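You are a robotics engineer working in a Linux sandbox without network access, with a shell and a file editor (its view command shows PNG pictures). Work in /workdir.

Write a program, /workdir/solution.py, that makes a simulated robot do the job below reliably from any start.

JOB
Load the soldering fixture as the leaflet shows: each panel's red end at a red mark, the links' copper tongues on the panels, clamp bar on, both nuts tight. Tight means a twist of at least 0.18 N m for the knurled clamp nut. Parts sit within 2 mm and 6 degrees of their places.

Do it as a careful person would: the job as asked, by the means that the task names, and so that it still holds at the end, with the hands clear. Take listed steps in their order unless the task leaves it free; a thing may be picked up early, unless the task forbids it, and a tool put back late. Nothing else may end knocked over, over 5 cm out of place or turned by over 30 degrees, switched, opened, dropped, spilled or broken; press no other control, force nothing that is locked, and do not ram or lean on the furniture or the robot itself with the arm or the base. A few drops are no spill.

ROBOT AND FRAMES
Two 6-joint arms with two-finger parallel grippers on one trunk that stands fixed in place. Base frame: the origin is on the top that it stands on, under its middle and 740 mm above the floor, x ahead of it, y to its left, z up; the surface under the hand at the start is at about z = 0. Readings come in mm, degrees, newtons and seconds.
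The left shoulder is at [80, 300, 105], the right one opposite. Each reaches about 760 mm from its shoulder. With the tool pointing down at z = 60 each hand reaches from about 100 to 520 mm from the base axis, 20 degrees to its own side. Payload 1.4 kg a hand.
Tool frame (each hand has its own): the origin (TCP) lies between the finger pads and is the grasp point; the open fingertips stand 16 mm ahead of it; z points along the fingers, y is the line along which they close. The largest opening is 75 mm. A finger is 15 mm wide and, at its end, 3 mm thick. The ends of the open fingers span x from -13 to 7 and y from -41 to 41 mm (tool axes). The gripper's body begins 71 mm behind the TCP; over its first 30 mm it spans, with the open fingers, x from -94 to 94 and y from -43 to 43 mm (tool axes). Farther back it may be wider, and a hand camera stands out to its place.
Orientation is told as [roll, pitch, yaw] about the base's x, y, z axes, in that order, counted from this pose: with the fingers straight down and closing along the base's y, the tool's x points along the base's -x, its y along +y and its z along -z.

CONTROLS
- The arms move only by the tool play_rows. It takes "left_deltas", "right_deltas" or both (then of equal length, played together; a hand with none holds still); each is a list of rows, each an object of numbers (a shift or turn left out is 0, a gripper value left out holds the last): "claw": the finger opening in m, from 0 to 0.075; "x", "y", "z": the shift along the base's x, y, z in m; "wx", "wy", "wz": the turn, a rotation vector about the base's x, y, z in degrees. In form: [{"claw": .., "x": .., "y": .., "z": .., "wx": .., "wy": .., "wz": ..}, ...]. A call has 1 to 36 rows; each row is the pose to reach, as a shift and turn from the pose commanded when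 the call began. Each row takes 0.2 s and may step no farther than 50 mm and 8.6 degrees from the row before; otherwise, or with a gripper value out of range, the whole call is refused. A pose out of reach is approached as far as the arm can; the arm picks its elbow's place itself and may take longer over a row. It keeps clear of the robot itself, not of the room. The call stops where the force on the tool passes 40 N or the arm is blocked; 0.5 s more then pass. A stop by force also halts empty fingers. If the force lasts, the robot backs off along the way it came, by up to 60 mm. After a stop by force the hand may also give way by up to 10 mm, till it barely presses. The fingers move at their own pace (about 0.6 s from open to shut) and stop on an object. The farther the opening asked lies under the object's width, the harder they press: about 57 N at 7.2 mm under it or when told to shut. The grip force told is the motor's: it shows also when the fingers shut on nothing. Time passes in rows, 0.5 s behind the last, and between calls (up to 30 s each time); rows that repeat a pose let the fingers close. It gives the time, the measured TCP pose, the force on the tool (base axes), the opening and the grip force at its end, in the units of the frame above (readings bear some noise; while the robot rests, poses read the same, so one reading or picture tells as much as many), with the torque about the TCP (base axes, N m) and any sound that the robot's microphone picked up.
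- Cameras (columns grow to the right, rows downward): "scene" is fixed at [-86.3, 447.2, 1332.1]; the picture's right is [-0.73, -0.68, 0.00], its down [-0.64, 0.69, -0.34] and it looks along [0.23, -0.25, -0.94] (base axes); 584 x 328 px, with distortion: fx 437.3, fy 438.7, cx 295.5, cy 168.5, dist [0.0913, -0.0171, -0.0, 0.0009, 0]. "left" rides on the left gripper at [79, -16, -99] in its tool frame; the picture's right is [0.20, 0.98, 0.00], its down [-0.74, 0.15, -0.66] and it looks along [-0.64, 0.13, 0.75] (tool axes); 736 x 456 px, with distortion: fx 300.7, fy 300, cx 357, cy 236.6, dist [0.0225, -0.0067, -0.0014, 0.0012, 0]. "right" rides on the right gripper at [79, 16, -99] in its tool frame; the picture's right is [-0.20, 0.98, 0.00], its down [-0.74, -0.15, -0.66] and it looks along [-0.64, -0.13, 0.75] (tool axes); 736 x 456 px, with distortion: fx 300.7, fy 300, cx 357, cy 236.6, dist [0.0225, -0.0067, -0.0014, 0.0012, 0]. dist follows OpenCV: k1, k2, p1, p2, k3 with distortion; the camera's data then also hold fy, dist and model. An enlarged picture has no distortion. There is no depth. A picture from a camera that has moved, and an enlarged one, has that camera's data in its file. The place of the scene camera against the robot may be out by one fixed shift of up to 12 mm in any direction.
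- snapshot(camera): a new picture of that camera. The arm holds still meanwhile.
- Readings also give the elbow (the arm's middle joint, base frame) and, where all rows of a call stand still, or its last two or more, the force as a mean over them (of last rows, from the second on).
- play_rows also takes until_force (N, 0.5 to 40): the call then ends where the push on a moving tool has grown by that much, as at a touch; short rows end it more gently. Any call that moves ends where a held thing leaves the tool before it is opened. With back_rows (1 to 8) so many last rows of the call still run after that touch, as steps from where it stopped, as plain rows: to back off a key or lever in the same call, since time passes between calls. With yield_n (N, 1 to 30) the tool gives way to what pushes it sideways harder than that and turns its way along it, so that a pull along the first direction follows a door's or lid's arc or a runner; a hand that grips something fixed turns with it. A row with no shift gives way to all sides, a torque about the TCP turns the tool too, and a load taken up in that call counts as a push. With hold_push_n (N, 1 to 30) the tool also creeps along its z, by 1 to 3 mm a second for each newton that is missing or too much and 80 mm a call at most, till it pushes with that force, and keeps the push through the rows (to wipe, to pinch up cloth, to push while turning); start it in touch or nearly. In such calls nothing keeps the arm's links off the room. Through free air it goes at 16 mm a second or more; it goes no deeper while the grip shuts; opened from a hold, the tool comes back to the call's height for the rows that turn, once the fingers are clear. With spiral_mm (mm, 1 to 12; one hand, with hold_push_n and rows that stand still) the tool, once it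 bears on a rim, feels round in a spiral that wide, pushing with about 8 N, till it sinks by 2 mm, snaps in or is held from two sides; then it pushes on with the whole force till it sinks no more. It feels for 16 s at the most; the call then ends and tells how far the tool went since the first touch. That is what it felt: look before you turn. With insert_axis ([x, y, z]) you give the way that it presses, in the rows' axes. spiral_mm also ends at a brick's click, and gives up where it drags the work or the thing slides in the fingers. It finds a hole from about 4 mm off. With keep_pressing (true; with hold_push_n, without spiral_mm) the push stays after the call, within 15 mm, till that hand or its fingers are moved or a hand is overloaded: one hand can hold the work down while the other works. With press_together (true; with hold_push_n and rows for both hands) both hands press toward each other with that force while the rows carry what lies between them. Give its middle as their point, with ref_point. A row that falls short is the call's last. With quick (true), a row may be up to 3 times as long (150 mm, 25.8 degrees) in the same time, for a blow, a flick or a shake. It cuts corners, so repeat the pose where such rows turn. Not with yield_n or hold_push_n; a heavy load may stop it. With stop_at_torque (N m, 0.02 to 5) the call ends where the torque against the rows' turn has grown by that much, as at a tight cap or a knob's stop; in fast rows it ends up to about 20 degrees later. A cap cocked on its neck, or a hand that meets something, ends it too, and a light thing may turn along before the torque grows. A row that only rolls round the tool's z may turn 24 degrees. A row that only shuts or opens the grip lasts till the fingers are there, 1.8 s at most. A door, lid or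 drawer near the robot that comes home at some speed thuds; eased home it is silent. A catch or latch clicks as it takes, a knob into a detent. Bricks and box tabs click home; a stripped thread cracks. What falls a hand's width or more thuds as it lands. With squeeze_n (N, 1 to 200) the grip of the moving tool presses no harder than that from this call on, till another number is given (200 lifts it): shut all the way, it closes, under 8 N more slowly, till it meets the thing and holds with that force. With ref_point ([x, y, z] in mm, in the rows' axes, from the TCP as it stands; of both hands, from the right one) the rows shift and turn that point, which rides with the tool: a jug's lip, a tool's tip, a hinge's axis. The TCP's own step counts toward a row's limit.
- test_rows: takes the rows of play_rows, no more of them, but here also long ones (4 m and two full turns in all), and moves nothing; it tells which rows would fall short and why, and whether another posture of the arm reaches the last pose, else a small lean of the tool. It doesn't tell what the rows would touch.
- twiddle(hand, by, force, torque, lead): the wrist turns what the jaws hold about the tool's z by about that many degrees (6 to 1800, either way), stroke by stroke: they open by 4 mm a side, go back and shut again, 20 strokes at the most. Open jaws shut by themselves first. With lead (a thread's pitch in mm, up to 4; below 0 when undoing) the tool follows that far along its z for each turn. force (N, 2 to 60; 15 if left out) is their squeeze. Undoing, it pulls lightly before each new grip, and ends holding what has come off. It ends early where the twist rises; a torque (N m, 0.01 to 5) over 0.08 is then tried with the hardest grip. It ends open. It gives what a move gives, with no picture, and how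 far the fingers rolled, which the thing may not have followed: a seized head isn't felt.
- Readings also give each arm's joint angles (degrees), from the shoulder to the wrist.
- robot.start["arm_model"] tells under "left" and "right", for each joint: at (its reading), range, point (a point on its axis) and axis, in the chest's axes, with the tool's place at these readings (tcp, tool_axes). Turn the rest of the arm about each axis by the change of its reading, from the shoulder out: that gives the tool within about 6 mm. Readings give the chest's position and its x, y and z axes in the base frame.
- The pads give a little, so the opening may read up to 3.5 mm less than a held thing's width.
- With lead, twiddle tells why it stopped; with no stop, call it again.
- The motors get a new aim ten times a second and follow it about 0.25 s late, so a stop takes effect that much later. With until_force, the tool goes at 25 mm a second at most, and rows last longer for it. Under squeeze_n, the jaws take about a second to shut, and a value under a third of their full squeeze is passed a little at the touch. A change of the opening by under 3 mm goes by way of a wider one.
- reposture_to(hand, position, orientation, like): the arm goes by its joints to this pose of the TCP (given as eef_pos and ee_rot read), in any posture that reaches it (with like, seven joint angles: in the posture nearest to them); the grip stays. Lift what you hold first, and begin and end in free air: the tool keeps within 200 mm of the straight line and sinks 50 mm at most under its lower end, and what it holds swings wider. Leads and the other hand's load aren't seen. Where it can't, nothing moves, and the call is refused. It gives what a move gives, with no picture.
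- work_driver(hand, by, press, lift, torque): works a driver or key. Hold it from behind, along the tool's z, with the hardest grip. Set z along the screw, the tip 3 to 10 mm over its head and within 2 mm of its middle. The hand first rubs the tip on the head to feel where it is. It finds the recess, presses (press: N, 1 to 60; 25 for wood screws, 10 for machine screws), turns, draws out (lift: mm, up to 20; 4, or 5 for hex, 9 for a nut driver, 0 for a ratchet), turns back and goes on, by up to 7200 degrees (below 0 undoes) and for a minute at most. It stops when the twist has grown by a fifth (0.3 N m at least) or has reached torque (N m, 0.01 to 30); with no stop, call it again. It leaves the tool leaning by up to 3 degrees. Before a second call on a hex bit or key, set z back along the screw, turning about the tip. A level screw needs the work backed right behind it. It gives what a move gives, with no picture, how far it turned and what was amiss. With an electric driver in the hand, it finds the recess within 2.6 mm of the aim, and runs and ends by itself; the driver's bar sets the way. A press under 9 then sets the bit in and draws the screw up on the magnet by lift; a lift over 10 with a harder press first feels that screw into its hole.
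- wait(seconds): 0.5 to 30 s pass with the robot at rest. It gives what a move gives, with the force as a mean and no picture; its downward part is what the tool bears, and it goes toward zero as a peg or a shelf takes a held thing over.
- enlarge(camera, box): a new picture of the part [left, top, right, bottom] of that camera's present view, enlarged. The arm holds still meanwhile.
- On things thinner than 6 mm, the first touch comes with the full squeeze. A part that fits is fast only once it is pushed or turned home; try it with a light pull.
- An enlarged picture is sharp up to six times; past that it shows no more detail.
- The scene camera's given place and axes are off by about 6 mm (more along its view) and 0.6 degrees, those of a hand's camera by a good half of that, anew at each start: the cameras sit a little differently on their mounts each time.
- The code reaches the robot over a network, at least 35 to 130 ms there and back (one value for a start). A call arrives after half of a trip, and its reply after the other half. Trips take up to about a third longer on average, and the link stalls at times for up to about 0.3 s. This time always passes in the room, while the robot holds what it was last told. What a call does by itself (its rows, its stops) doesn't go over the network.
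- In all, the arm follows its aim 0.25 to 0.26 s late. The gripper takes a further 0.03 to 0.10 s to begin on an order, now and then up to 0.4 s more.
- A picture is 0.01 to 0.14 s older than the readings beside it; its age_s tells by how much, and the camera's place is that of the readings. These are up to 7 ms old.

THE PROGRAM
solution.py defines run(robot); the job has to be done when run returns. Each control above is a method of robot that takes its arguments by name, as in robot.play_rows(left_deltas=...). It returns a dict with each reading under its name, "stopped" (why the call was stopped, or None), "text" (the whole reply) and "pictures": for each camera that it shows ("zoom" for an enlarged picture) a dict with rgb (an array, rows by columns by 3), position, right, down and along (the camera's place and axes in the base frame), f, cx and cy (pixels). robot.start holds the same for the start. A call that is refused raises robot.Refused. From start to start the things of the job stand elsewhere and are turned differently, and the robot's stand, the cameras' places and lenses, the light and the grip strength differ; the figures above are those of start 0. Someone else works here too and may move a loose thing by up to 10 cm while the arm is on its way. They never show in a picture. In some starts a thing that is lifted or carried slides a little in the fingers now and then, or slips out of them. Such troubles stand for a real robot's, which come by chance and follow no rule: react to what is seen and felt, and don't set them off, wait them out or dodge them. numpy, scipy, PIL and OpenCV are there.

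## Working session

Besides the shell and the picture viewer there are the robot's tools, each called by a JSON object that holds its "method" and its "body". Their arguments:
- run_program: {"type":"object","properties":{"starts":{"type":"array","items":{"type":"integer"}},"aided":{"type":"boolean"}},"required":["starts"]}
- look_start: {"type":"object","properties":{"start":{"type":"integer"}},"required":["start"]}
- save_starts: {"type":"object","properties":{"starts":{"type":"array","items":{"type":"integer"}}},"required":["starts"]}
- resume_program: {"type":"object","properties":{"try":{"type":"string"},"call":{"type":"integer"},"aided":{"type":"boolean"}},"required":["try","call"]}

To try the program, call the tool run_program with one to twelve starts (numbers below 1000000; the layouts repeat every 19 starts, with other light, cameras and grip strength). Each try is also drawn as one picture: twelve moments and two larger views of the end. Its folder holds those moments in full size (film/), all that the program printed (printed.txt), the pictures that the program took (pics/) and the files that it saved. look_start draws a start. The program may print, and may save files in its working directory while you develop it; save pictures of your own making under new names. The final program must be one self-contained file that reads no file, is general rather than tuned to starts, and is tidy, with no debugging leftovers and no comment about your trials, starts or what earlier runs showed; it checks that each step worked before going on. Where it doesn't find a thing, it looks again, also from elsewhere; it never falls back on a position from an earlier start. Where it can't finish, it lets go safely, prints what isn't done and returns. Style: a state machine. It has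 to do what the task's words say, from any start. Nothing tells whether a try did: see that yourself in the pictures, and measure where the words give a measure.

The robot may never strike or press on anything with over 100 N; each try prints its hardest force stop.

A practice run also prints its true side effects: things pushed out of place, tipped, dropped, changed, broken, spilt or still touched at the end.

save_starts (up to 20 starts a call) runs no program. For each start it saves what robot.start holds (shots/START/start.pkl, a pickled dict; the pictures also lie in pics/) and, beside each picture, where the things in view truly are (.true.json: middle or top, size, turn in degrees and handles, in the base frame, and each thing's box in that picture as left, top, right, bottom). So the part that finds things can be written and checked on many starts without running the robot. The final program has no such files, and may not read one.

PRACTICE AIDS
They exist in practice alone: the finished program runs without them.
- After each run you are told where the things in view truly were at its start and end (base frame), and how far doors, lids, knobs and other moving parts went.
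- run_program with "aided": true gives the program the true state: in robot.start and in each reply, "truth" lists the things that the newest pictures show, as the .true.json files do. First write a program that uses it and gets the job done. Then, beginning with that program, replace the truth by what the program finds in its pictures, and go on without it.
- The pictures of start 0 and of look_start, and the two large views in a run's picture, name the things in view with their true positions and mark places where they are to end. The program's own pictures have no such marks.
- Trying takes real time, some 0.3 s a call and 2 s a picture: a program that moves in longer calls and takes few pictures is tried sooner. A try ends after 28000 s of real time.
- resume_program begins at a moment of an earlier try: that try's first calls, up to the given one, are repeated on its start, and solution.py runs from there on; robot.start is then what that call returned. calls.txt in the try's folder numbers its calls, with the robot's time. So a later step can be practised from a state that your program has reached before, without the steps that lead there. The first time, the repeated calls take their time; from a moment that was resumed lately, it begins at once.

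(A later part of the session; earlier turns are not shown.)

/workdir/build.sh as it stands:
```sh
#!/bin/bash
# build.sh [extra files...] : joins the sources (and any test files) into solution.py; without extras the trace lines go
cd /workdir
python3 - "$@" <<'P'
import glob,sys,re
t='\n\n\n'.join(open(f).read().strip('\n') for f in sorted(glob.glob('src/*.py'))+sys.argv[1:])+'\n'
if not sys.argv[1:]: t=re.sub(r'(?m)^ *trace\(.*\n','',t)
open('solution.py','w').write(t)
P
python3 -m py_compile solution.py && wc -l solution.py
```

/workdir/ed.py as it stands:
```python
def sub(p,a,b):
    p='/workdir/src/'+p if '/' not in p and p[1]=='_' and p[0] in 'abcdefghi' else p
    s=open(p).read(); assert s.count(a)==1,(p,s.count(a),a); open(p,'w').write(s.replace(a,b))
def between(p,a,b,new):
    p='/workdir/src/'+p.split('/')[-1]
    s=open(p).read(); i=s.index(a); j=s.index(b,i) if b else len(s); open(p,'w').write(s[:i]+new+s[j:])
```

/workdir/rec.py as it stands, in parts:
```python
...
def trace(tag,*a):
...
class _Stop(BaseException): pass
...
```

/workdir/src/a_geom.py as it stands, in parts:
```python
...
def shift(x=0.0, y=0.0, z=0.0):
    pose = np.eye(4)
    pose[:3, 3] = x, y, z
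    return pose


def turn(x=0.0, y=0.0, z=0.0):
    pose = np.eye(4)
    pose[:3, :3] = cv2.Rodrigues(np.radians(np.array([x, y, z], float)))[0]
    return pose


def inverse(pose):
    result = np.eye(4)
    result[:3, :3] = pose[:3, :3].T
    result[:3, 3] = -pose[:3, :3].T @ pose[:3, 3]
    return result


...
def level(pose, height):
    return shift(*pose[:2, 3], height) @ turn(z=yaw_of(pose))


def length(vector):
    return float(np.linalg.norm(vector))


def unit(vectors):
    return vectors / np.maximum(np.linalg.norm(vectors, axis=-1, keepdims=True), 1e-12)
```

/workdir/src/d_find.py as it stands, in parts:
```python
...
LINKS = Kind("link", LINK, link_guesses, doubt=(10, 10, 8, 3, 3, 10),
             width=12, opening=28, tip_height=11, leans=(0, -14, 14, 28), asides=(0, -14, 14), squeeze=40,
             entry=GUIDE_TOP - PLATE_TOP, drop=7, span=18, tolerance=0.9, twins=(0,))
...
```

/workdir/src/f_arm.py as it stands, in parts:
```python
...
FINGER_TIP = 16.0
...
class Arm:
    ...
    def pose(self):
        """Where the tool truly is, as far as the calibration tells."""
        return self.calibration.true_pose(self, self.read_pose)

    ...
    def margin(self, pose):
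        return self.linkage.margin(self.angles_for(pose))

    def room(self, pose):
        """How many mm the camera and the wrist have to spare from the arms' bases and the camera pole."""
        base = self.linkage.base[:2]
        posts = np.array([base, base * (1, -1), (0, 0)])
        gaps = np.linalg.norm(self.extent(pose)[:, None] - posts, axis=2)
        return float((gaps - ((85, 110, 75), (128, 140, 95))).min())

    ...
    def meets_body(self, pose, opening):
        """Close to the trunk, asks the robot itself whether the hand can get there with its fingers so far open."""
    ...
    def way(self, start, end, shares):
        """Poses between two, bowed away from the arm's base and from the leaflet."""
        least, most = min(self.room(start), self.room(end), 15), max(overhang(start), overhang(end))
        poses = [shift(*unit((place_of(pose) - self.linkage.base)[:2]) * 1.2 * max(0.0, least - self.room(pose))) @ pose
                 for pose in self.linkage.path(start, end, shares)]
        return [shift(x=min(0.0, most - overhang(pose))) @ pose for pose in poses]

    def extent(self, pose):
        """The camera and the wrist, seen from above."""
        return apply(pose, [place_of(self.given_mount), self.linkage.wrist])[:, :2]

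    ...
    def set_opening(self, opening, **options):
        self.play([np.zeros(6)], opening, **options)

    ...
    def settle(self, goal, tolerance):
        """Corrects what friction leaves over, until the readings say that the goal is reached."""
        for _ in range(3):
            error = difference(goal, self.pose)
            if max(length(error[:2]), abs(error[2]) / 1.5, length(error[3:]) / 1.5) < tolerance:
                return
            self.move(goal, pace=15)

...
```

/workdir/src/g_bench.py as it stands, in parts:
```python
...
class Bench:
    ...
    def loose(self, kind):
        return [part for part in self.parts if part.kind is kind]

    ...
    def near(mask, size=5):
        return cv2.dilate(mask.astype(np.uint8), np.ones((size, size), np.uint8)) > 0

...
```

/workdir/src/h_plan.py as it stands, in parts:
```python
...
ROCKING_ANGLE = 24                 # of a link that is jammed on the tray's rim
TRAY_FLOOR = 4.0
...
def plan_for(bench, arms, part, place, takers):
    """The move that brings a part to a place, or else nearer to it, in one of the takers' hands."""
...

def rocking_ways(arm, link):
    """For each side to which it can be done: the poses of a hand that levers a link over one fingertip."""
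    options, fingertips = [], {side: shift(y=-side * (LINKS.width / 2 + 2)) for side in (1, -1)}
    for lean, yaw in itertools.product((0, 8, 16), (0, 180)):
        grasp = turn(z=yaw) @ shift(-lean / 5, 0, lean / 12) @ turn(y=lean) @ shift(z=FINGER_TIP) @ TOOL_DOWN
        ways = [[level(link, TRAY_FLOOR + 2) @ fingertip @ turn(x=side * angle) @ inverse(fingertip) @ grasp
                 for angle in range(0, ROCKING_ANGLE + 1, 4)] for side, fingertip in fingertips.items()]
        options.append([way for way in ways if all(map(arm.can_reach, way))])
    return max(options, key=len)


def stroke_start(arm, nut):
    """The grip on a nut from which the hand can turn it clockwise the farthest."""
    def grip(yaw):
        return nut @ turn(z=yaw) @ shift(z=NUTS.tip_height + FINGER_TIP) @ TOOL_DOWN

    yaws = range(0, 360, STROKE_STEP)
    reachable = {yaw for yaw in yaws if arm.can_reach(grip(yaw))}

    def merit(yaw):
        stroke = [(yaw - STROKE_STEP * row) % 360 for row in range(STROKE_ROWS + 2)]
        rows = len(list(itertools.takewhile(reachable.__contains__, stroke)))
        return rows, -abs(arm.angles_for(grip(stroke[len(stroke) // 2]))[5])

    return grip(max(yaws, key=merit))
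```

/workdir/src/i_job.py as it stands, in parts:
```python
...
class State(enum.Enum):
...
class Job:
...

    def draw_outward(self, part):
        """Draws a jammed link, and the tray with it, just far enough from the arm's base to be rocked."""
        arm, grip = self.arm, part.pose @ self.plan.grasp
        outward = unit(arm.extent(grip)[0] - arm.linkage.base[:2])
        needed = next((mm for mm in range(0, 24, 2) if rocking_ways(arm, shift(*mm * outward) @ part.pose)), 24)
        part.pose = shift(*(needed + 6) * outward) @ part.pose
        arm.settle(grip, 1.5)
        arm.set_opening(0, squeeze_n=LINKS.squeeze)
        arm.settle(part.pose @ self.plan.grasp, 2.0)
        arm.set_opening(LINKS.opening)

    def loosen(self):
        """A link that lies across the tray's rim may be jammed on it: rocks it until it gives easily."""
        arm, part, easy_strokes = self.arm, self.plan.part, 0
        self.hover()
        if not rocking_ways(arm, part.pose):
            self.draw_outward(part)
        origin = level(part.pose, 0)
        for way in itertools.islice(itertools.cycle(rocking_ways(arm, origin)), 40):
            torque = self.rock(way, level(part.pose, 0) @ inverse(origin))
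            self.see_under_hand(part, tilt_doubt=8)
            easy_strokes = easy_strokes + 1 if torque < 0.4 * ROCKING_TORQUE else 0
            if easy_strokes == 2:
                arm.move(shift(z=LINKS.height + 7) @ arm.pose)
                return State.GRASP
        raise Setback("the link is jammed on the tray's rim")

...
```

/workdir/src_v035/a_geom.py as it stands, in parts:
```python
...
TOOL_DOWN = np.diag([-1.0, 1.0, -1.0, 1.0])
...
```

```bash
cd /workdir && grep "LOOSEN\|rocked\|follows\|PRINT\|plan link\|pregrasp" runs/060_start81/trace.txt | awk '$1>200' | cut -c1-130 | head -60; cat cfg_wedge.py
```

```text
211 pregrasp v210 (155.1 -467.2 0.5 y-60.1 t0.7) sh0.99 n114 m112 d[ 0.5 0.2 -1.2 -0.6 0. -0.1]
215 follows 5 55 3138
237 plan link between panels 3 and 4 right (161.0 -340.7 5.5 y-166.8 t1.2)->(301.9 -118.4 12.0 y89.9 t0.0) lean28 True c26
244 pregrasp v243 (158.3 -341.8 7.3 y-166.7 t0.9) sh0.98 n90 m84 d[-0.2 0.3 -2.3 1.8 -0.3 -0.1]
248 follows 283 72 3162
252 plan link between panels 3 and 4 right (244.6 -366.5 9.9 y103.7 t1.6)->(301.9 -118.4 12.0 y89.9 t0.0) lean0 True c4
258 pregrasp v257 (258.0 -367.0 4.3 y103.6 t0.9) sh0.98 n115 m111 d[ 0.7 -0.6 -1.1 -0.2 -0. 0.2]
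263 follows 0 1 3118
280 plan link between panels 2 and 3 right (269.8 -468.8 7.8 y103.2 t1.2)->(222.7 -60.2 12.0 y-90.1 t0.0) lean0 True c1
287 pregrasp v286 (282.9 -468.7 4.8 y103.7 t0.0) sh1.00 n97 m93 d[-0.8 -0.4 -2.7 2.7 0.3 -0.1]
292 follows 0 0 3141
314 plan link between panels 4 and 5 right (168.2 -342.9 5.4 y-166.6 t0.5)->(222.3 -176.3 12.0 y-90.1 t0.0) lean28 True c21
320 STATE LOOSEN
322 pregrasp v321 (165.1 -342.0 7.1 y-166.1 t0.9) sh0.97 n89 m81 d[-0.2 -0.1 -2.2 2. -0.1 -0.1]
338 rocked [ 7.5 10.4 10.8 8.7 9.7 12.7] [ 3.9 3.9 16.7] [ 0.5 -1.3 1. ]
344 pregrasp v343 (186.8 -346.7 6.9 y-166.6 t5.6) sh0.94 n125 m106 d[ 0.8 -5.8 -0.2 -5.4 -1.9 -0.6]
353 rocked [ 4.9 10.2 9.9 11. ] [ 0.9 8.2 12.5] [ 2.6 -5. 1.7]
358 pregrasp v357 (185.3 -341.7 7.4 y-168.3 t7.7) sh0.93 n121 m101 d[ 0.3 -5.2 0. -2.2 0.3 -1.6]
367 rocked [3.4 3.4 7.2 7.1 8.6 8.5] [ 1.3 4.5 14.1] [ 2.4 -8.3 1.7]
373 pregrasp v372 (183.0 -339.4 7.8 y-168.8 t9.4) sh0.95 n121 m106 d[ 1.8 -2.8 -0. -1.6 -0.1 -0.5]
384 rocked [3.2 2.6 4.1 6. 5.4 8.3] [-2.3 5.8 11.6] [ 4.2 -7. 1.3]
390 pregrasp v389 (181.7 -341.6 8.0 y-168.4 t11.4) sh0.94 n118 m104 d[ 1.7 1.8 0.5 -2. -0.1 0.3]
401 rocked [0.7 3.5 5.1 7.4 6.7 6.9] [-1.5 7.6 9.5] [ 4.8 -7. 1.5]
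407 pregrasp v406 (179.9 -342.0 8.0 y-168.7 t11.3) sh0.92 n117 m97 d[ 1.8 0. -0.1 0. 1.1 -0.2]
418 rocked [0.9 3.7 4.7 4.8 6.4 6.5] [-3.6 6.7 9.2] [ 6. -6.2 0.6]
424 pregrasp v423 (179.8 -343.0 8.0 y-168.3 t13.1) sh0.93 n116 m98 d[ 0.3 1. 0.2 -1.8 0.2 0.5]
435 rocked [0.8 3.4 5.5 7.1 5.9 5.5] [-2.6 6.6 6.6] [ 7.3 -6.1 0.6]
441 pregrasp v440 (179.9 -341.3 8.1 y-168.2 t12.8) sh0.93 n118 m100 d[-0.4 -1.6 -0.3 0.4 -0.3 0.1]
452 rocked [0.9 3. 5.6 4.9 5.7 5.8] [-3.5 5.9 9.3] [ 5.7 -6.2 0.9]
458 pregrasp v457 (179.6 -343.4 8.1 y-168.4 t12.9) sh0.93 n118 m100 d[ 0.6 2. 0.4 -0.2 0.1 -0.2]
469 rocked [0.4 3.4 5.1 5.3 5.6 5.3] [-3.3 5. 10. ] [ 6.2 -6. 1.5]
475 pregrasp v474 (179.5 -342.8 7.8 y-167.8 t11.9) sh0.94 n119 m103 d[-0. -0.5 -0.4 1.1 -0. 0.7]
486 rocked [1.3 4. 4.9 5.8 5.5 6. ] [-5. 7.1 7.7] [ 7.5 -6.2 0.7]
492 pregrasp v491 (179.3 -342.9 8.1 y-167.9 t13.0) sh0.93 n115 m99 d[ 0.2 -0.1 0.3 -1.1 -0.3 -0.2]
503 rocked [1.4 5.5 5.1 6. 8.7 6.7] [-2.3 6.1 10. ] [ 6.4 -4.2 1.3]
509 pregrasp v508 (180.1 -344.6 8.1 y-167.9 t12.2) sh0.92 n117 m97 d[-0.4 1.8 0.4 0.8 0.1 0. ]
520 rocked [0.6 2.2 5.7 5.6 6.9 6. ] [ 1.1 4.7 11.4] [ 6. -4.3 1.3]
526 pregrasp v525 (179.9 -344.9 8.0 y-168.0 t11.7) sh0.94 n118 m102 d[ 0.3 0.3 -0. 0.5 0.2 -0.1]
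537 rocked [ 0.9 3.8 5.8 6.3 8.5 11.2] [-5. 7.8 10.1] [ 6.3 -4.5 1.5]
543 pregrasp v542 (179.4 -345.3 8.4 y-168.1 t11.1) sh0.96 n121 m111 d[ 0.6 0.2 0.5 0.6 -0.4 -0.1]
554 rocked [ 0.7 3.1 4.9 10.3 7.4 7.8] [-2.4 6.4 10.3] [ 7.4 -4.7 1.1]
560 pregrasp v559 (179.3 -345.0 8.2 y-167.7 t11.5) sh0.94 n119 m103 d[-0. -0.2 -0.3 -0.4 0.3 0.4]
571 rocked [1.3 2.8 6.3 5.1 5.5 5.9] [-4. 5.5 9.8] [ 7. -4.4 1.1]
577 pregrasp v576 (178.7 -344.6 8.3 y-167.5 t11.5) sh0.96 n123 m113 d[ 0.5 -0.5 0. -0. -0.1 0.2]
588 rocked [1.2 5.8 5.2 5.3 5.5 5.5] [-3.1 6.5 8.9] [ 8.6 -4.4 0.7]
594 pregrasp v593 (179.0 -346.0 8.4 y-167.4 t11.9) sh0.95 n121 m109 d[ 0. 1.4 0.4 -0.4 -0.1 0.1]
605 rocked [1.4 2.8 5. 5.4 6.8 7.2] [-2.8 6.6 10.1] [ 8.5 -4.1 1.4]
611 pregrasp v610 (179.2 -344.3 8.2 y-167.9 t11.0) sh0.92 n117 m97 d[-0.6 -1.6 -0.6 0.9 0.3 -0.5]
622 rocked [1.3 6.6 7.2 5.7 5.8 6.3] [-2.6 6.4 11. ] [ 6.9 -5.2 1.3]
628 pregrasp v627 (179.5 -343.3 8.1 y-167.9 t11.5) sh0.93 n119 m101 d[-0.5 -0.9 -0.3 -0.5 0.1 0.1]
639 rocked [1.8 3.5 5.7 6.6 6.3 7.9] [-5. 6.6 10.5] [ 7.5 -6.2 1.1]
645 pregrasp v644 (179.4 -342.2 8.1 y-168.0 t12.9) sh0.93 n118 m100 d[-0.1 -1. -0.2 -1.3 0.1 -0.1]
656 rocked [2.4 3.5 5.9 5.4 5.6 7. ] [-1.6 6.6 11.8] [ 6.9 -5.2 1.2]
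662 pregrasp v661 (180.1 -343.0 8.3 y-167.8 t12.4) sh0.95 n121 m109 d[-0.5 0.9 0.4 0.5 -0.2 0.2]
673 rocked [1.1 3.1 5.1 7.2 8.5 6.6] [-3.4 6.5 9.2] [ 7.1 -6.6 1.1]
679 pregrasp v678 (179.3 -341.1 8.2 y-168.6 t12.2) sh0.92 n116 m96 d[ 0.4 -2. -0.5 0.2 0.7 -0.7]
690 rocked [0.7 3.8 4.9 6.9 6. 5.6] [-2.6 6.8 9.2] [ 6.9 -6.2 0.1]
696 pregrasp v695 (179.7 -343.2 8.3 y-167.1 t11.7) sh0.96 n122 m111 d[-0. 2.1 0.6 0.4 -1. 1.3]
707 rocked [1.8 3.3 5.8 6.3 6.3 5.9] [-3.5 5.5 9.7] [ 6.6 -5.7 1. ]
713 pregrasp v712 (179.4 -343.7 8.0 y-167.7 t11.9) sh0.94 n117 m101 d[ 0.4 0.4 -0.2 -0.2 0.4 -0.6]
CFG=dict(resume=[('023_start9',24),('023_start5',52),('023_start16',40),('039_start25',36)],stop='state.name in ("SEAT","SET_DOWN","RECOVER")')
def _T(arm,*names,near=None):
    T=[t for t in arm.readings.get('truth',[]) if any(n in t['name'] for n in names) and ('link' not in t['name'] or length(np.subtract(t['centre'][:2],near[:2,3]))<25)]
    trace('    T',*['| %d %d %d y%d t%d z%d-%d'%(*t['centre'],t['yaw'],t['tilt'],*t['foot_top_z']) for t in T])
_suh=Job.see_under_hand
def _suh2(job,*a,**k):
    v=_suh(job,*a,**k); _T(job.arm,'tray','link',near=job.plan.part.pose); return v
Job.see_under_hand=_suh2
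def _choose(self):
    self.place=self.bench.places[5]
    t=[t for t in REC.start['truth'] if 'link' in t['name'] and t['foot_top_z'][0]==5][0]
    part=min(self.bench.loose(LINKS),key=lambda p:length(p.pose[:2,3]-t['centre'][:2]))
    self.plan=plan_for(self.bench,self.arms,part,self.place,self.arms); trace('plan',self.plan)
    if self.place.setbacks>4: raise _Stop()
    return State.APPROACH
def test(job,state):
    if 'truth' in REC.start:
        Job.choose=_choose; return job.run_from(state)
    job.place=job.bench.places[9]; job.plan=choose_plan(job.bench,job.arms,job.place); job.approach(); arm=job.arm; part=job.plan.part
    for x,push in ((0,6),(0,14),(140,6),(140,14)):
        top=part.pose@shift(x,0,9)@job.plan.grasp
        arm.travel(shift(z=6)@top,ROAMING_HEIGHT,6); arm.settle(shift(z=3)@top,1.5); arm.look(); _T(arm,'bar')
        with arm.pressing(push) as press_to:
            for dx in (0,0,0,5,10,15,20):
                press_to(shift(x=dx)@top); trace('drag',dx,arm.force,difference(arm.pose,top)[:3])
        arm.move(shift(z=25)@arm.pose); job.bench.scan(arm.look()); _T(arm,'bar')
```

```bash
cd /workdir && cat > cfg_q.py <<'E'
CFG=dict(resume=[('060_start81',320),('060_start100',351)])
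def test(job,state):
    arm,part=job.arm,job.plan.part
    grip=part.pose@job.plan.grasp
    outward=unit(arm.extent(grip)[0]-arm.linkage.base[:2]); trace('outward',outward,part.pose,arm.linkage.limits)
    for d in [(0,0),(12,-3),(22,-5),(30,-6),(36,-8),(15,-15),(22,-22),(0,-22),(0,-32)]:
        link=shift(*d)@part.pose; out=[]
        for lean,yaw in itertools.product((-8,0,8,16,24),(0,180)):
            grasp = turn(z=yaw) @ shift(-lean / 5, 0, lean / 12) @ turn(y=lean) @ shift(z=FINGER_TIP) @ TOOL_DOWN
            for side in (1,-1):
                ft=shift(y=-side*(LINKS.width/2+2)); res=''
                for angle in (0,12,24):
                    p=level(link,TRAY_FLOOR+2)@ft@turn(x=side*angle)@inverse(ft)@grasp
                    if arm.margin(p)<1: res+='j'; continue
                    hit=arm.meets_body(shift(z=-10)@p,12)
                    res+=('B' if arm.room(p)>0 else 'b') if hit else ('.' if arm.room(p)>0 else ',')
                if res!='jjj': out.append(f'{lean}/{yaw}/{side}:{res}')
        trace(str(d),*out)
E
./build.sh cfg_q.py rec.py
```

```text
2229 solution.py
```

{"method": "resume_program", "body": {"try": "060_start81", "call": 320}}

```text
start 81: the program ran to its end; ended at 406 s after 370 calls; force stops 0; side effects: none; picture: runs/065_start81/film.png
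truly, at the start (base frame, mm): red-tipped solar panel middle [250.0, 310.0, 17.0], turned -102.0 degrees; red-tipped solar panel middle [232.0, 220.0, 17.0], turned 78.0 degrees; red-tipped solar panel middle [313.0, 297.0, 17.0], turned 78.0 degrees; red-tipped solar panel middle [295.0, 207.0, 17.0], turned -102.0 degrees; red-tipped solar panel middle [367.0, 239.0, 17.0], turned -102.0 degrees; tab link middle [163.0, -348.0, 16.0], turned 13.0 degrees; tab link middle [162.0, -465.0, 11.0], turned 120.0 degrees; tab link middle [246.0, -369.0, 15.0], turned -77.0 degrees; clamp bar middle [366.0, -56.0, 6.0], turned -83.0 degrees; knurled clamp nut middle [320.0, -307.0, 12.0], turned 164.0 degrees; knurled clamp nut middle [498.0, -381.0, 8.0], turned 45.0 degrees; panel rest middle [304.0, 252.0, 8.0], turned -102.0 degrees; black parts tray middle [260.0, -420.0, 5.0], turned -77.0 degrees; leaflet middle [578.0, -43.0, 133.0], turned -94.0 degrees
truly, at the end (base frame, mm): red-tipped solar panel middle [262.0, -206.0, 22.0], turned 0.0 degrees; red-tipped solar panel middle [262.0, -148.0, 22.0], turned -180.0 degrees; red-tipped solar panel middle [262.0, -32.0, 22.0], turned 180.0 degrees; red-tipped solar panel middle [262.0, -90.0, 22.0], turned 0.0 degrees; red-tipped solar panel middle [262.0, 26.0, 22.0], turned 0.0 degrees; tab link middle [170.0, -348.0, 16.0], turned 14.0 degrees; tab link middle [297.0, -3.0, 23.0], turned -90.0 degrees; tab link middle [296.0, -119.0, 23.0], turned -90.0 degrees; tab link middle [228.0, -61.0, 23.0], turned 90.0 degrees; clamp bar middle [366.0, -56.0, 6.0], turned -83.0 degrees; knurled clamp nut middle [327.0, -306.0, 12.0], turned 164.0 degrees; knurled clamp nut middle [498.0, -381.0, 8.0], turned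 45.0 degrees; black parts tray middle [268.0, -419.0, 5.0], turned -76.0 degrees; panel rest middle [304.0, 252.0, 8.0], turned -102.0 degrees
real s 98 cpu 3 calls 690
```

```bash
cd /workdir && cat runs/065_start81/trace.txt | cut -c1-420
```

```text
320 outward [ 0.9 -0.4] (164.8 -342.2 9.3 y-166.0 t2.3) [[-148. 173. ] [ -88. 118. ] [ 12. 161.2] [-254.2 -78.2] [ -88. 88. ] [-118. 118. ]]
367 (0, 0) -8/0/-1:jj. -8/180/1:bbb -8/180/-1:bb. 0/0/-1:jbB 0/180/1:bbb 0/180/-1:b,. 8/0/1:bjj 8/0/-1:bbB 8/180/1:bbb 8/180/-1:b,. 16/0/1:bbj 16/0/-1:bbB 16/180/1:bbb 16/180/-1:b.. 24/0/1:bbj 24/0/-1:bbB 24/180/1:bbb 24/180/-1:b..
410 (12, -3) -8/180/1:bbb -8/180/-1:b,. 0/0/-1:jj. 0/180/1:bbb 0/180/-1:b,. 8/0/-1:jbB 8/180/1:bbb 8/180/-1:b.. 16/0/1:bbj 16/0/-1:bbB 16/180/1:bbb 16/180/-1:b.. 24/0/1:bbb 24/0/-1:bbB 24/180/1:.bb 24/180/-1:...
447 (22, -5) -8/180/1:bbb -8/180/-1:b,. 0/0/-1:jj. 0/180/1:bbb 0/180/-1:b.. 8/0/-1:jb. 8/180/1:bbb 8/180/-1:b.. 16/0/1:bjj 16/0/-1:bbB 16/180/1:.bb 16/180/-1:... 24/0/1:bbj 24/0/-1:bbB 24/180/1:.Bb 24/180/-1:...
481 (30, -6) -8/180/1:bbb -8/180/-1:b.. 0/0/-1:jj. 0/180/1:bbb 0/180/-1:b.. 8/0/-1:jb. 8/180/1:bbb 8/180/-1:b.. 16/0/1:bjj 16/0/-1:bbB 16/180/1:.bb 16/180/-1:... 24/0/1:bbj 24/0/-1:bbB 24/180/1:... 24/180/-1:...
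512 (36, -8) -8/180/1:bbb -8/180/-1:b.. 0/180/1:bbb 0/180/-1:b.. 8/0/-1:jj. 8/180/1:.bb 8/180/-1:... 16/0/1:bjj 16/0/-1:bbB 16/180/1:..b 16/180/-1:... 24/0/1:bbj 24/0/-1:bbB 24/180/1:... 24/180/-1:...
551 (15, -15) -8/180/1:bbb -8/180/-1:b.. 0/0/-1:jj. 0/180/1:bbb 0/180/-1:b.. 8/0/1:bjj 8/0/-1:bb. 8/180/1:bbb 8/180/-1:b.. 16/0/1:bbj 16/0/-1:bbB 16/180/1:.bb 16/180/-1:... 24/0/1:bbb 24/0/-1:bbB 24/180/1:.bb 24/180/-1:...
587 (22, -22) -8/180/1:bbb -8/180/-1:b.. 0/0/-1:jj. 0/180/1:,bb 0/180/-1:,.. 8/0/1:bjj 8/0/-1:bB. 8/180/1:.bb 8/180/-1:... 16/0/1:bbj 16/0/-1:bB. 16/180/1:.bb 16/180/-1:... 24/0/1:bbb 24/0/-1:bbB 24/180/1:..b 24/180/-1:...
637 (0, -22) -8/0/-1:jj. -8/180/1:bbb -8/180/-1:b.. 0/0/-1:jB. 0/180/1:bbb 0/180/-1:b.. 8/0/1:bbj 8/0/-1:bbB 8/180/1:bbb 8/180/-1:b.. 16/0/1:bbb 16/0/-1:bbB 16/180/1:bbb 16/180/-1:b.. 24/0/1:bbb 24/0/-1:bbB 24/180/1:.bb 24/180/-1:...
690 (0, -32) -8/0/-1:j.. -8/180/1:,bb -8/180/-1:,.. 0/0/1:bjj 0/0/-1:b.. 0/180/1:,bb 0/180/-1:,.. 8/0/1:bbj 8/0/-1:bB. 8/180/1:,bb 8/180/-1:,.. 16/0/1:bbb 16/0/-1:bBB 16/180/1:.bb 16/180/-1:... 24/0/1:bbb 24/0/-1:bBB 24/180/1:.bb 24/180/-1:...
690 PRINT real s 98 cpu 3 calls 690
```

View /workdir/runs/060_start81/film.png

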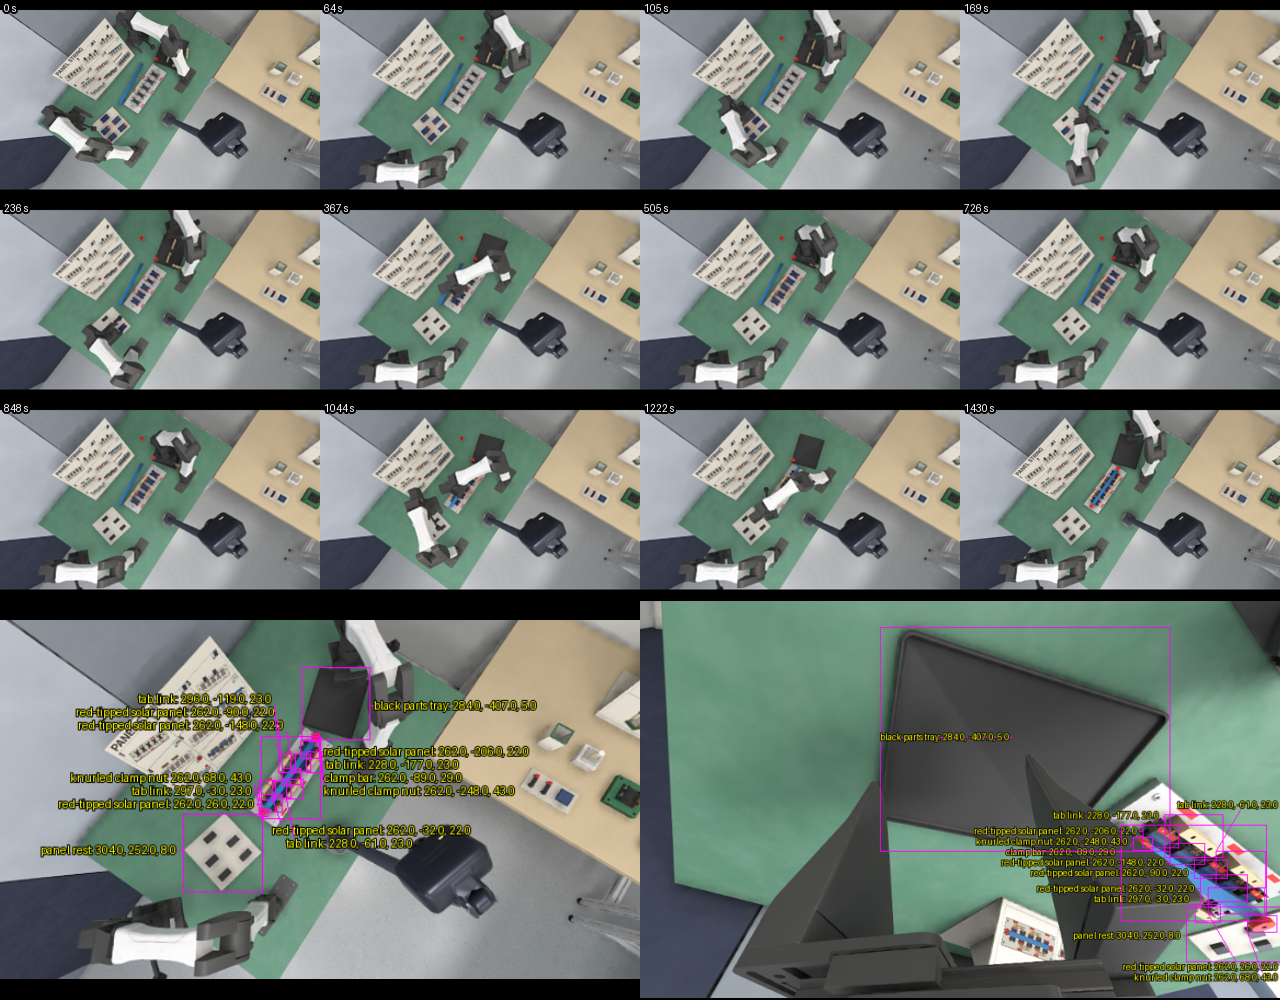

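```bash
cd /workdir && grep "LOOSEN\|rocked\|follows\|PRINT\|plan link\|pregrasp" runs/060_start81/trace.txt | awk '$1>713' | cut -c1-130 | tail -24; for s in 059_start66 059_start73; do grep "LOOSEN\|rocked\|PRINT" runs/$s/trace.txt | cut -c1-110; done; ls -d runs/*start5 runs/*start24 runs/*start43 runs/*start62 2>/dev/null
```

```text
896 pregrasp v895 (180.4 -345.3 8.6 y-167.9 t9.9) sh0.91 n116 m94 d[-0.4 -0.4 -0.1 0.2 -0.4 -0.5]
907 rocked [0.9 2. 4.5 9.6 5.8 5.7] [-1.7 5.4 10.8] [ 5. -5.5 1.4]
913 pregrasp v912 (180.1 -343.9 8.6 y-167.3 t10.0) sh0.92 n117 m97 d[-0.1 -1.4 -0.2 -0.1 0.2 0.7]
924 rocked [1.1 2.2 3.2 6.2 6.1 8.2] [-5. 6.4 9.4] [ 4.8 -5.7 1.5]
930 pregrasp v929 (181.1 -344.1 8.5 y-167.3 t10.1) sh0.94 n119 m103 d[-0.9 0.4 -0. -0.1 -0.2 -0.1]
941 rocked [ 1.1 5.3 7.7 10.1 7.1 3.9] [ 0.3 -0.3 10.3] [ 4.9 -4.9 1.5]
947 pregrasp v946 (179.7 -339.5 10.3 y-175.4 t12.8) sh0.61 n73 m-31 d[ 0.4 -5. 1. -1.7 -4.1 -8.4]
958 rocked [0.7 1.2 1.5 1.5 1.3 2.4] [-0.6 1. 13.2] [ 4.2 -1.7 -3.4]
964 pregrasp v963 (173.3 -340.7 8.7 y-173.6 t11.6) sh0.12 n10 m-142 d[ 6.3 1. -2.1 -0. 4.7 2.3]
964 PRINT Setback with the link between panels 4 and 5: the part does not lie under the hand as it seemed to.
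986 plan link between panels 4 and 5 right (179.7 -339.5 10.3 y-175.4 t12.8)->(222.3 -176.3 12.0 y-90.1 t0.0) lean14 True c30
995 STATE LOOSEN
998 pregrasp v997 (174.6 -347.4 6.1 y-159.6 t7.4) sh0.75 n94 m29 d[-1.9 0.8 -2.7 1.9 -1. 0.5]
1013 rocked [2.7 3.3 2.7 3.3 3. 3. ] [ 6.2 -0.8 17.6] [0.1 0.2 1.9]
1019 pregrasp v1018 (177.0 -357.6 9.4 y-159.3 t8.7) sh0.92 n127 m101 d[ 6.7 -0.7 2.6 4. -3.3 -0.1]
1030 rocked [1.8 2.8 2.6 2.4 2.8 2.2] [ 3.2 -2. 15.6] [ 2.9 -0. 1. ]
1036 pregrasp v1035 (174.0 -360.5 10.0 y-156.7 t9.1) sh0.94 n121 m103 d[ 3.9 1.7 0. 0. -0.4 2.6]
1041 pregrasp v1040 (174.5 -359.6 10.5 y-157.6 t9.2) sh0.99 n125 m123 d[-0.8 -0.7 0.6 -0.3 -0. -0.9]
1045 follows 10 220 3490
1068 pregrasp v1067 (366.3 -56.8 1.2 y96.9 t0.2) sh1.00 n104 m104 d[ 0. -0.2 -0.3 0. -0.1 0.1]
1102 pregrasp v1101 (498.1 -380.2 1.5 y0.4 t0.2) sh0.98 n53 m51 d[-0. -0.7 0.6 -1.2 1.5 0.2]
1220 pregrasp v1219 (334.5 -289.2 5.0 y1.6 t3.4) sh1.00 n54 m54 d[-0.7 1. -0.1 0.3 0.1 0.1]
1325 PRINT The fixture is loaded and both nuts are tight.
1325 PRINT real s 2477 cpu 103 calls 1325
428 STATE LOOSEN
435 rocked [ 5.1 12.2] [ 3.7 -4.9 15.5] [0.1 0.6 2.6]
443 rocked [ 5.1 11.1] [-7.9 -1.3 14.2] [ 2.1 -0.4 3.4]
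453 rocked [ 6.1 7.9 11.5] [ 0.2 -5.3 18.3] [0.4 0.8 2.4]
466 rocked [1.8 7.8 8.4 9.1 8.3 7.8] [-3.4 -2.1 14.3] [ 2.1 -0.2 3.2]
476 rocked [11.9] [ 3.6 -7. 13. ] [1.1 2. 2.5]
491 rocked [7.8 8.4 8.7 8.5 9.6 7.8] [-4. -3.2 16. ] [2. 0.9 3.2]
506 rocked [5.1 6.4 7.6 7.2 7.8 2.4] [-4.4 -3.9 15.7] [-1. 1. 2.2]
521 rocked [2. 2.1 2.2 1.8 2. 2. ] [ 0. 0. 14.2] [0.7 0.5 3.3]
536 rocked [2.2 2.4 2.4 2.8 2.3 2.5] [-5.9 -0.9 18.7] [-0.3 2.1 2.1]
542 PRINT Setback with the link between panels 4 and 5: the part does not lie under the hand as it seemed to.
552 STATE LOOSEN
563 rocked [2.2 2.2 2.5 2.9 2.1 2.3] [-4.2 -0.6 16. ] [-0.5 0.6 2.4]
578 rocked [2.3 2.6 2.6 2.3 1.9 2.2] [ 1.2 -1.6 17. ] [0.5 0.5 2.7]
893 PRINT The fixture is loaded and both nuts are tight.
893 PRINT real s 1673 cpu 129 calls 893
227 PRINT Setback with the link between panels 3 and 4: the part is not where it was.
434 STATE LOOSEN
447 rocked [3.9 6.2 6.7 7.5 9. 7.7] [-2.3 -0.7 15.6] [ 1.3 -1.1 1. ]
461 rocked [ 5.9 9.7 11.2] [ 2.2 -0.6 18.2] [0.4 0.1 1. ]
474 rocked [4.7 8.5 6.2 7.1 7.8 9.4] [-4. 0.9 15.5] [ 2.1 -1.1 0.8]
488 rocked [ 7.2 7.2 9.3 11.2] [-1.3 -0.1 17.4] [ 0.6 -2. 1.1]
501 rocked [5.1 6.5 7.2 6.3 7.9 7.8] [-2. 2.1 15.3] [ 2.7 -3.5 1.2]
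518 rocked [ 6.4 7.1 7. 10.5 7.8 8.8] [-1.7 1.8 20. ] [ 1.3 -3.8 0.9]
533 rocked [4.3 5.6 5.9 5.9 8.8 4.7] [-2.4 2.3 14.2] [ 3.5 -4.4 0.8]
549 rocked [1.7 2.6 2.4 2.7 2.5 2.6] [-6.9 2.7 20.5] [-1.6 -4.7 -0.5]
564 rocked [1.8 1.9 2.3 1.9 1.8 2.1] [ 2.6 2.6 15.1] [ 2.5 -2.8 0.3]
850 PRINT The fixture is loaded and both nuts are tight.
850 PRINT real s 1533 cpu 99 calls 850
runs/019_start5
runs/022_start5
runs/023_start5
runs/032_start5
runs/034_start5
runs/035_start5
runs/036_start5
runs/037_start5
```

```bash
cd /workdir && python3 - <<'P'
from ed import *
between('h_plan.py','def rocking_ways','def stroke_start','''def rocking_ways(arm, link):
    """For each side to which it can be done: the poses of a hand that levers a link over one fingertip."""
    def can_press_along(way):
        return all(map(arm.can_reach, way)) and not any(arm.meets_body(shift(z=-15) @ pose, LINKS.width)
                                                        for pose in way[::3])

    best, fingertips = [], {side: shift(y=-side * (LINKS.width / 2 + 2)) for side in (1, -1)}
    for lean, yaw in itertools.product(range(0, 33, 8), (0, 180)):
        grasp = turn(z=yaw) @ shift(-lean / 5, 0, lean / 12) @ turn(y=lean) @ shift(z=FINGER_TIP) @ TOOL_DOWN
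        ways = [[level(link, TRAY_FLOOR + 2) @ fingertip @ turn(x=side * angle) @ inverse(fingertip) @ grasp
                 for angle in range(0, ROCKING_ANGLE + 1, 4)] for side, fingertip in fingertips.items()]
        best = max(best, list(filter(can_press_along, ways)), key=len)
        if len(best) == len(ways):
            break
    trace("ways", link, lean, yaw, len(best))
    return best


''')
between('i_job.py','    def draw_outward','    def loosen','''    def draw_outward(self, part):
        """Draws a jammed link, and the tray with it, far enough from the arm's base to be rocked both ways."""
        arm, grip = self.arm, part.pose @ self.plan.grasp
        outward = unit(arm.extent(grip)[0] - arm.linkage.base[:2])
        needed = max(range(0, 25, 4), key=lambda mm: len(rocking_ways(arm, shift(*mm * outward) @ part.pose)))
        if needed:
            part.pose = shift(*(needed + 6) * outward) @ part.pose
            arm.settle(grip, 1.5)
            arm.set_opening(0, squeeze_n=LINKS.squeeze)
            arm.settle(part.pose @ self.plan.grasp, 2.0)
            arm.set_opening(LINKS.opening)

''')
sub('src/i_job.py','''        if not rocking_ways(arm, part.pose):
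            self.draw_outward(part)
''','''        self.draw_outward(part)
''')
P
cat > cfg_w2.py <<'E'
CFG=dict(stop='state.name in ("SEAT","SET_DOWN")')
def _T(arm,*names,near=None):
    T=[t for t in arm.readings.get('truth',[]) if any(n in t['name'] for n in names) and ('link' not in t['name'] or length(np.subtract(t['centre'][:2],near[:2,3]))<25)]
    trace('    T',*['| %d %d %d y%d t%d z%d-%d'%(*t['centre'],t['yaw'],t['tilt'],*t['foot_top_z']) for t in T])
_suh=Job.see_under_hand
def _suh2(job,*a,**k):
    v=_suh(job,*a,**k); _T(job.arm,'tray','link',near=job.plan.part.pose); return v
Job.see_under_hand=_suh2
def _choose(self):
    self.place=self.bench.places[8]
    t=[t for t in REC.start['truth'] if 'link' in t['name'] and t['foot_top_z'][0]==5][0]
    part=min(self.bench.loose(LINKS),key=lambda p:length(p.pose[:2,3]-t['centre'][:2]))
    self.plan=plan_for(self.bench,self.arms,part,self.place,self.arms); trace('plan',self.plan)
    if self.place.setbacks>8: raise _Stop()
    return State.APPROACH
Job.choose=_choose
E
./build.sh cfg_w2.py rec.py
```

```text
2234 solution.py
```

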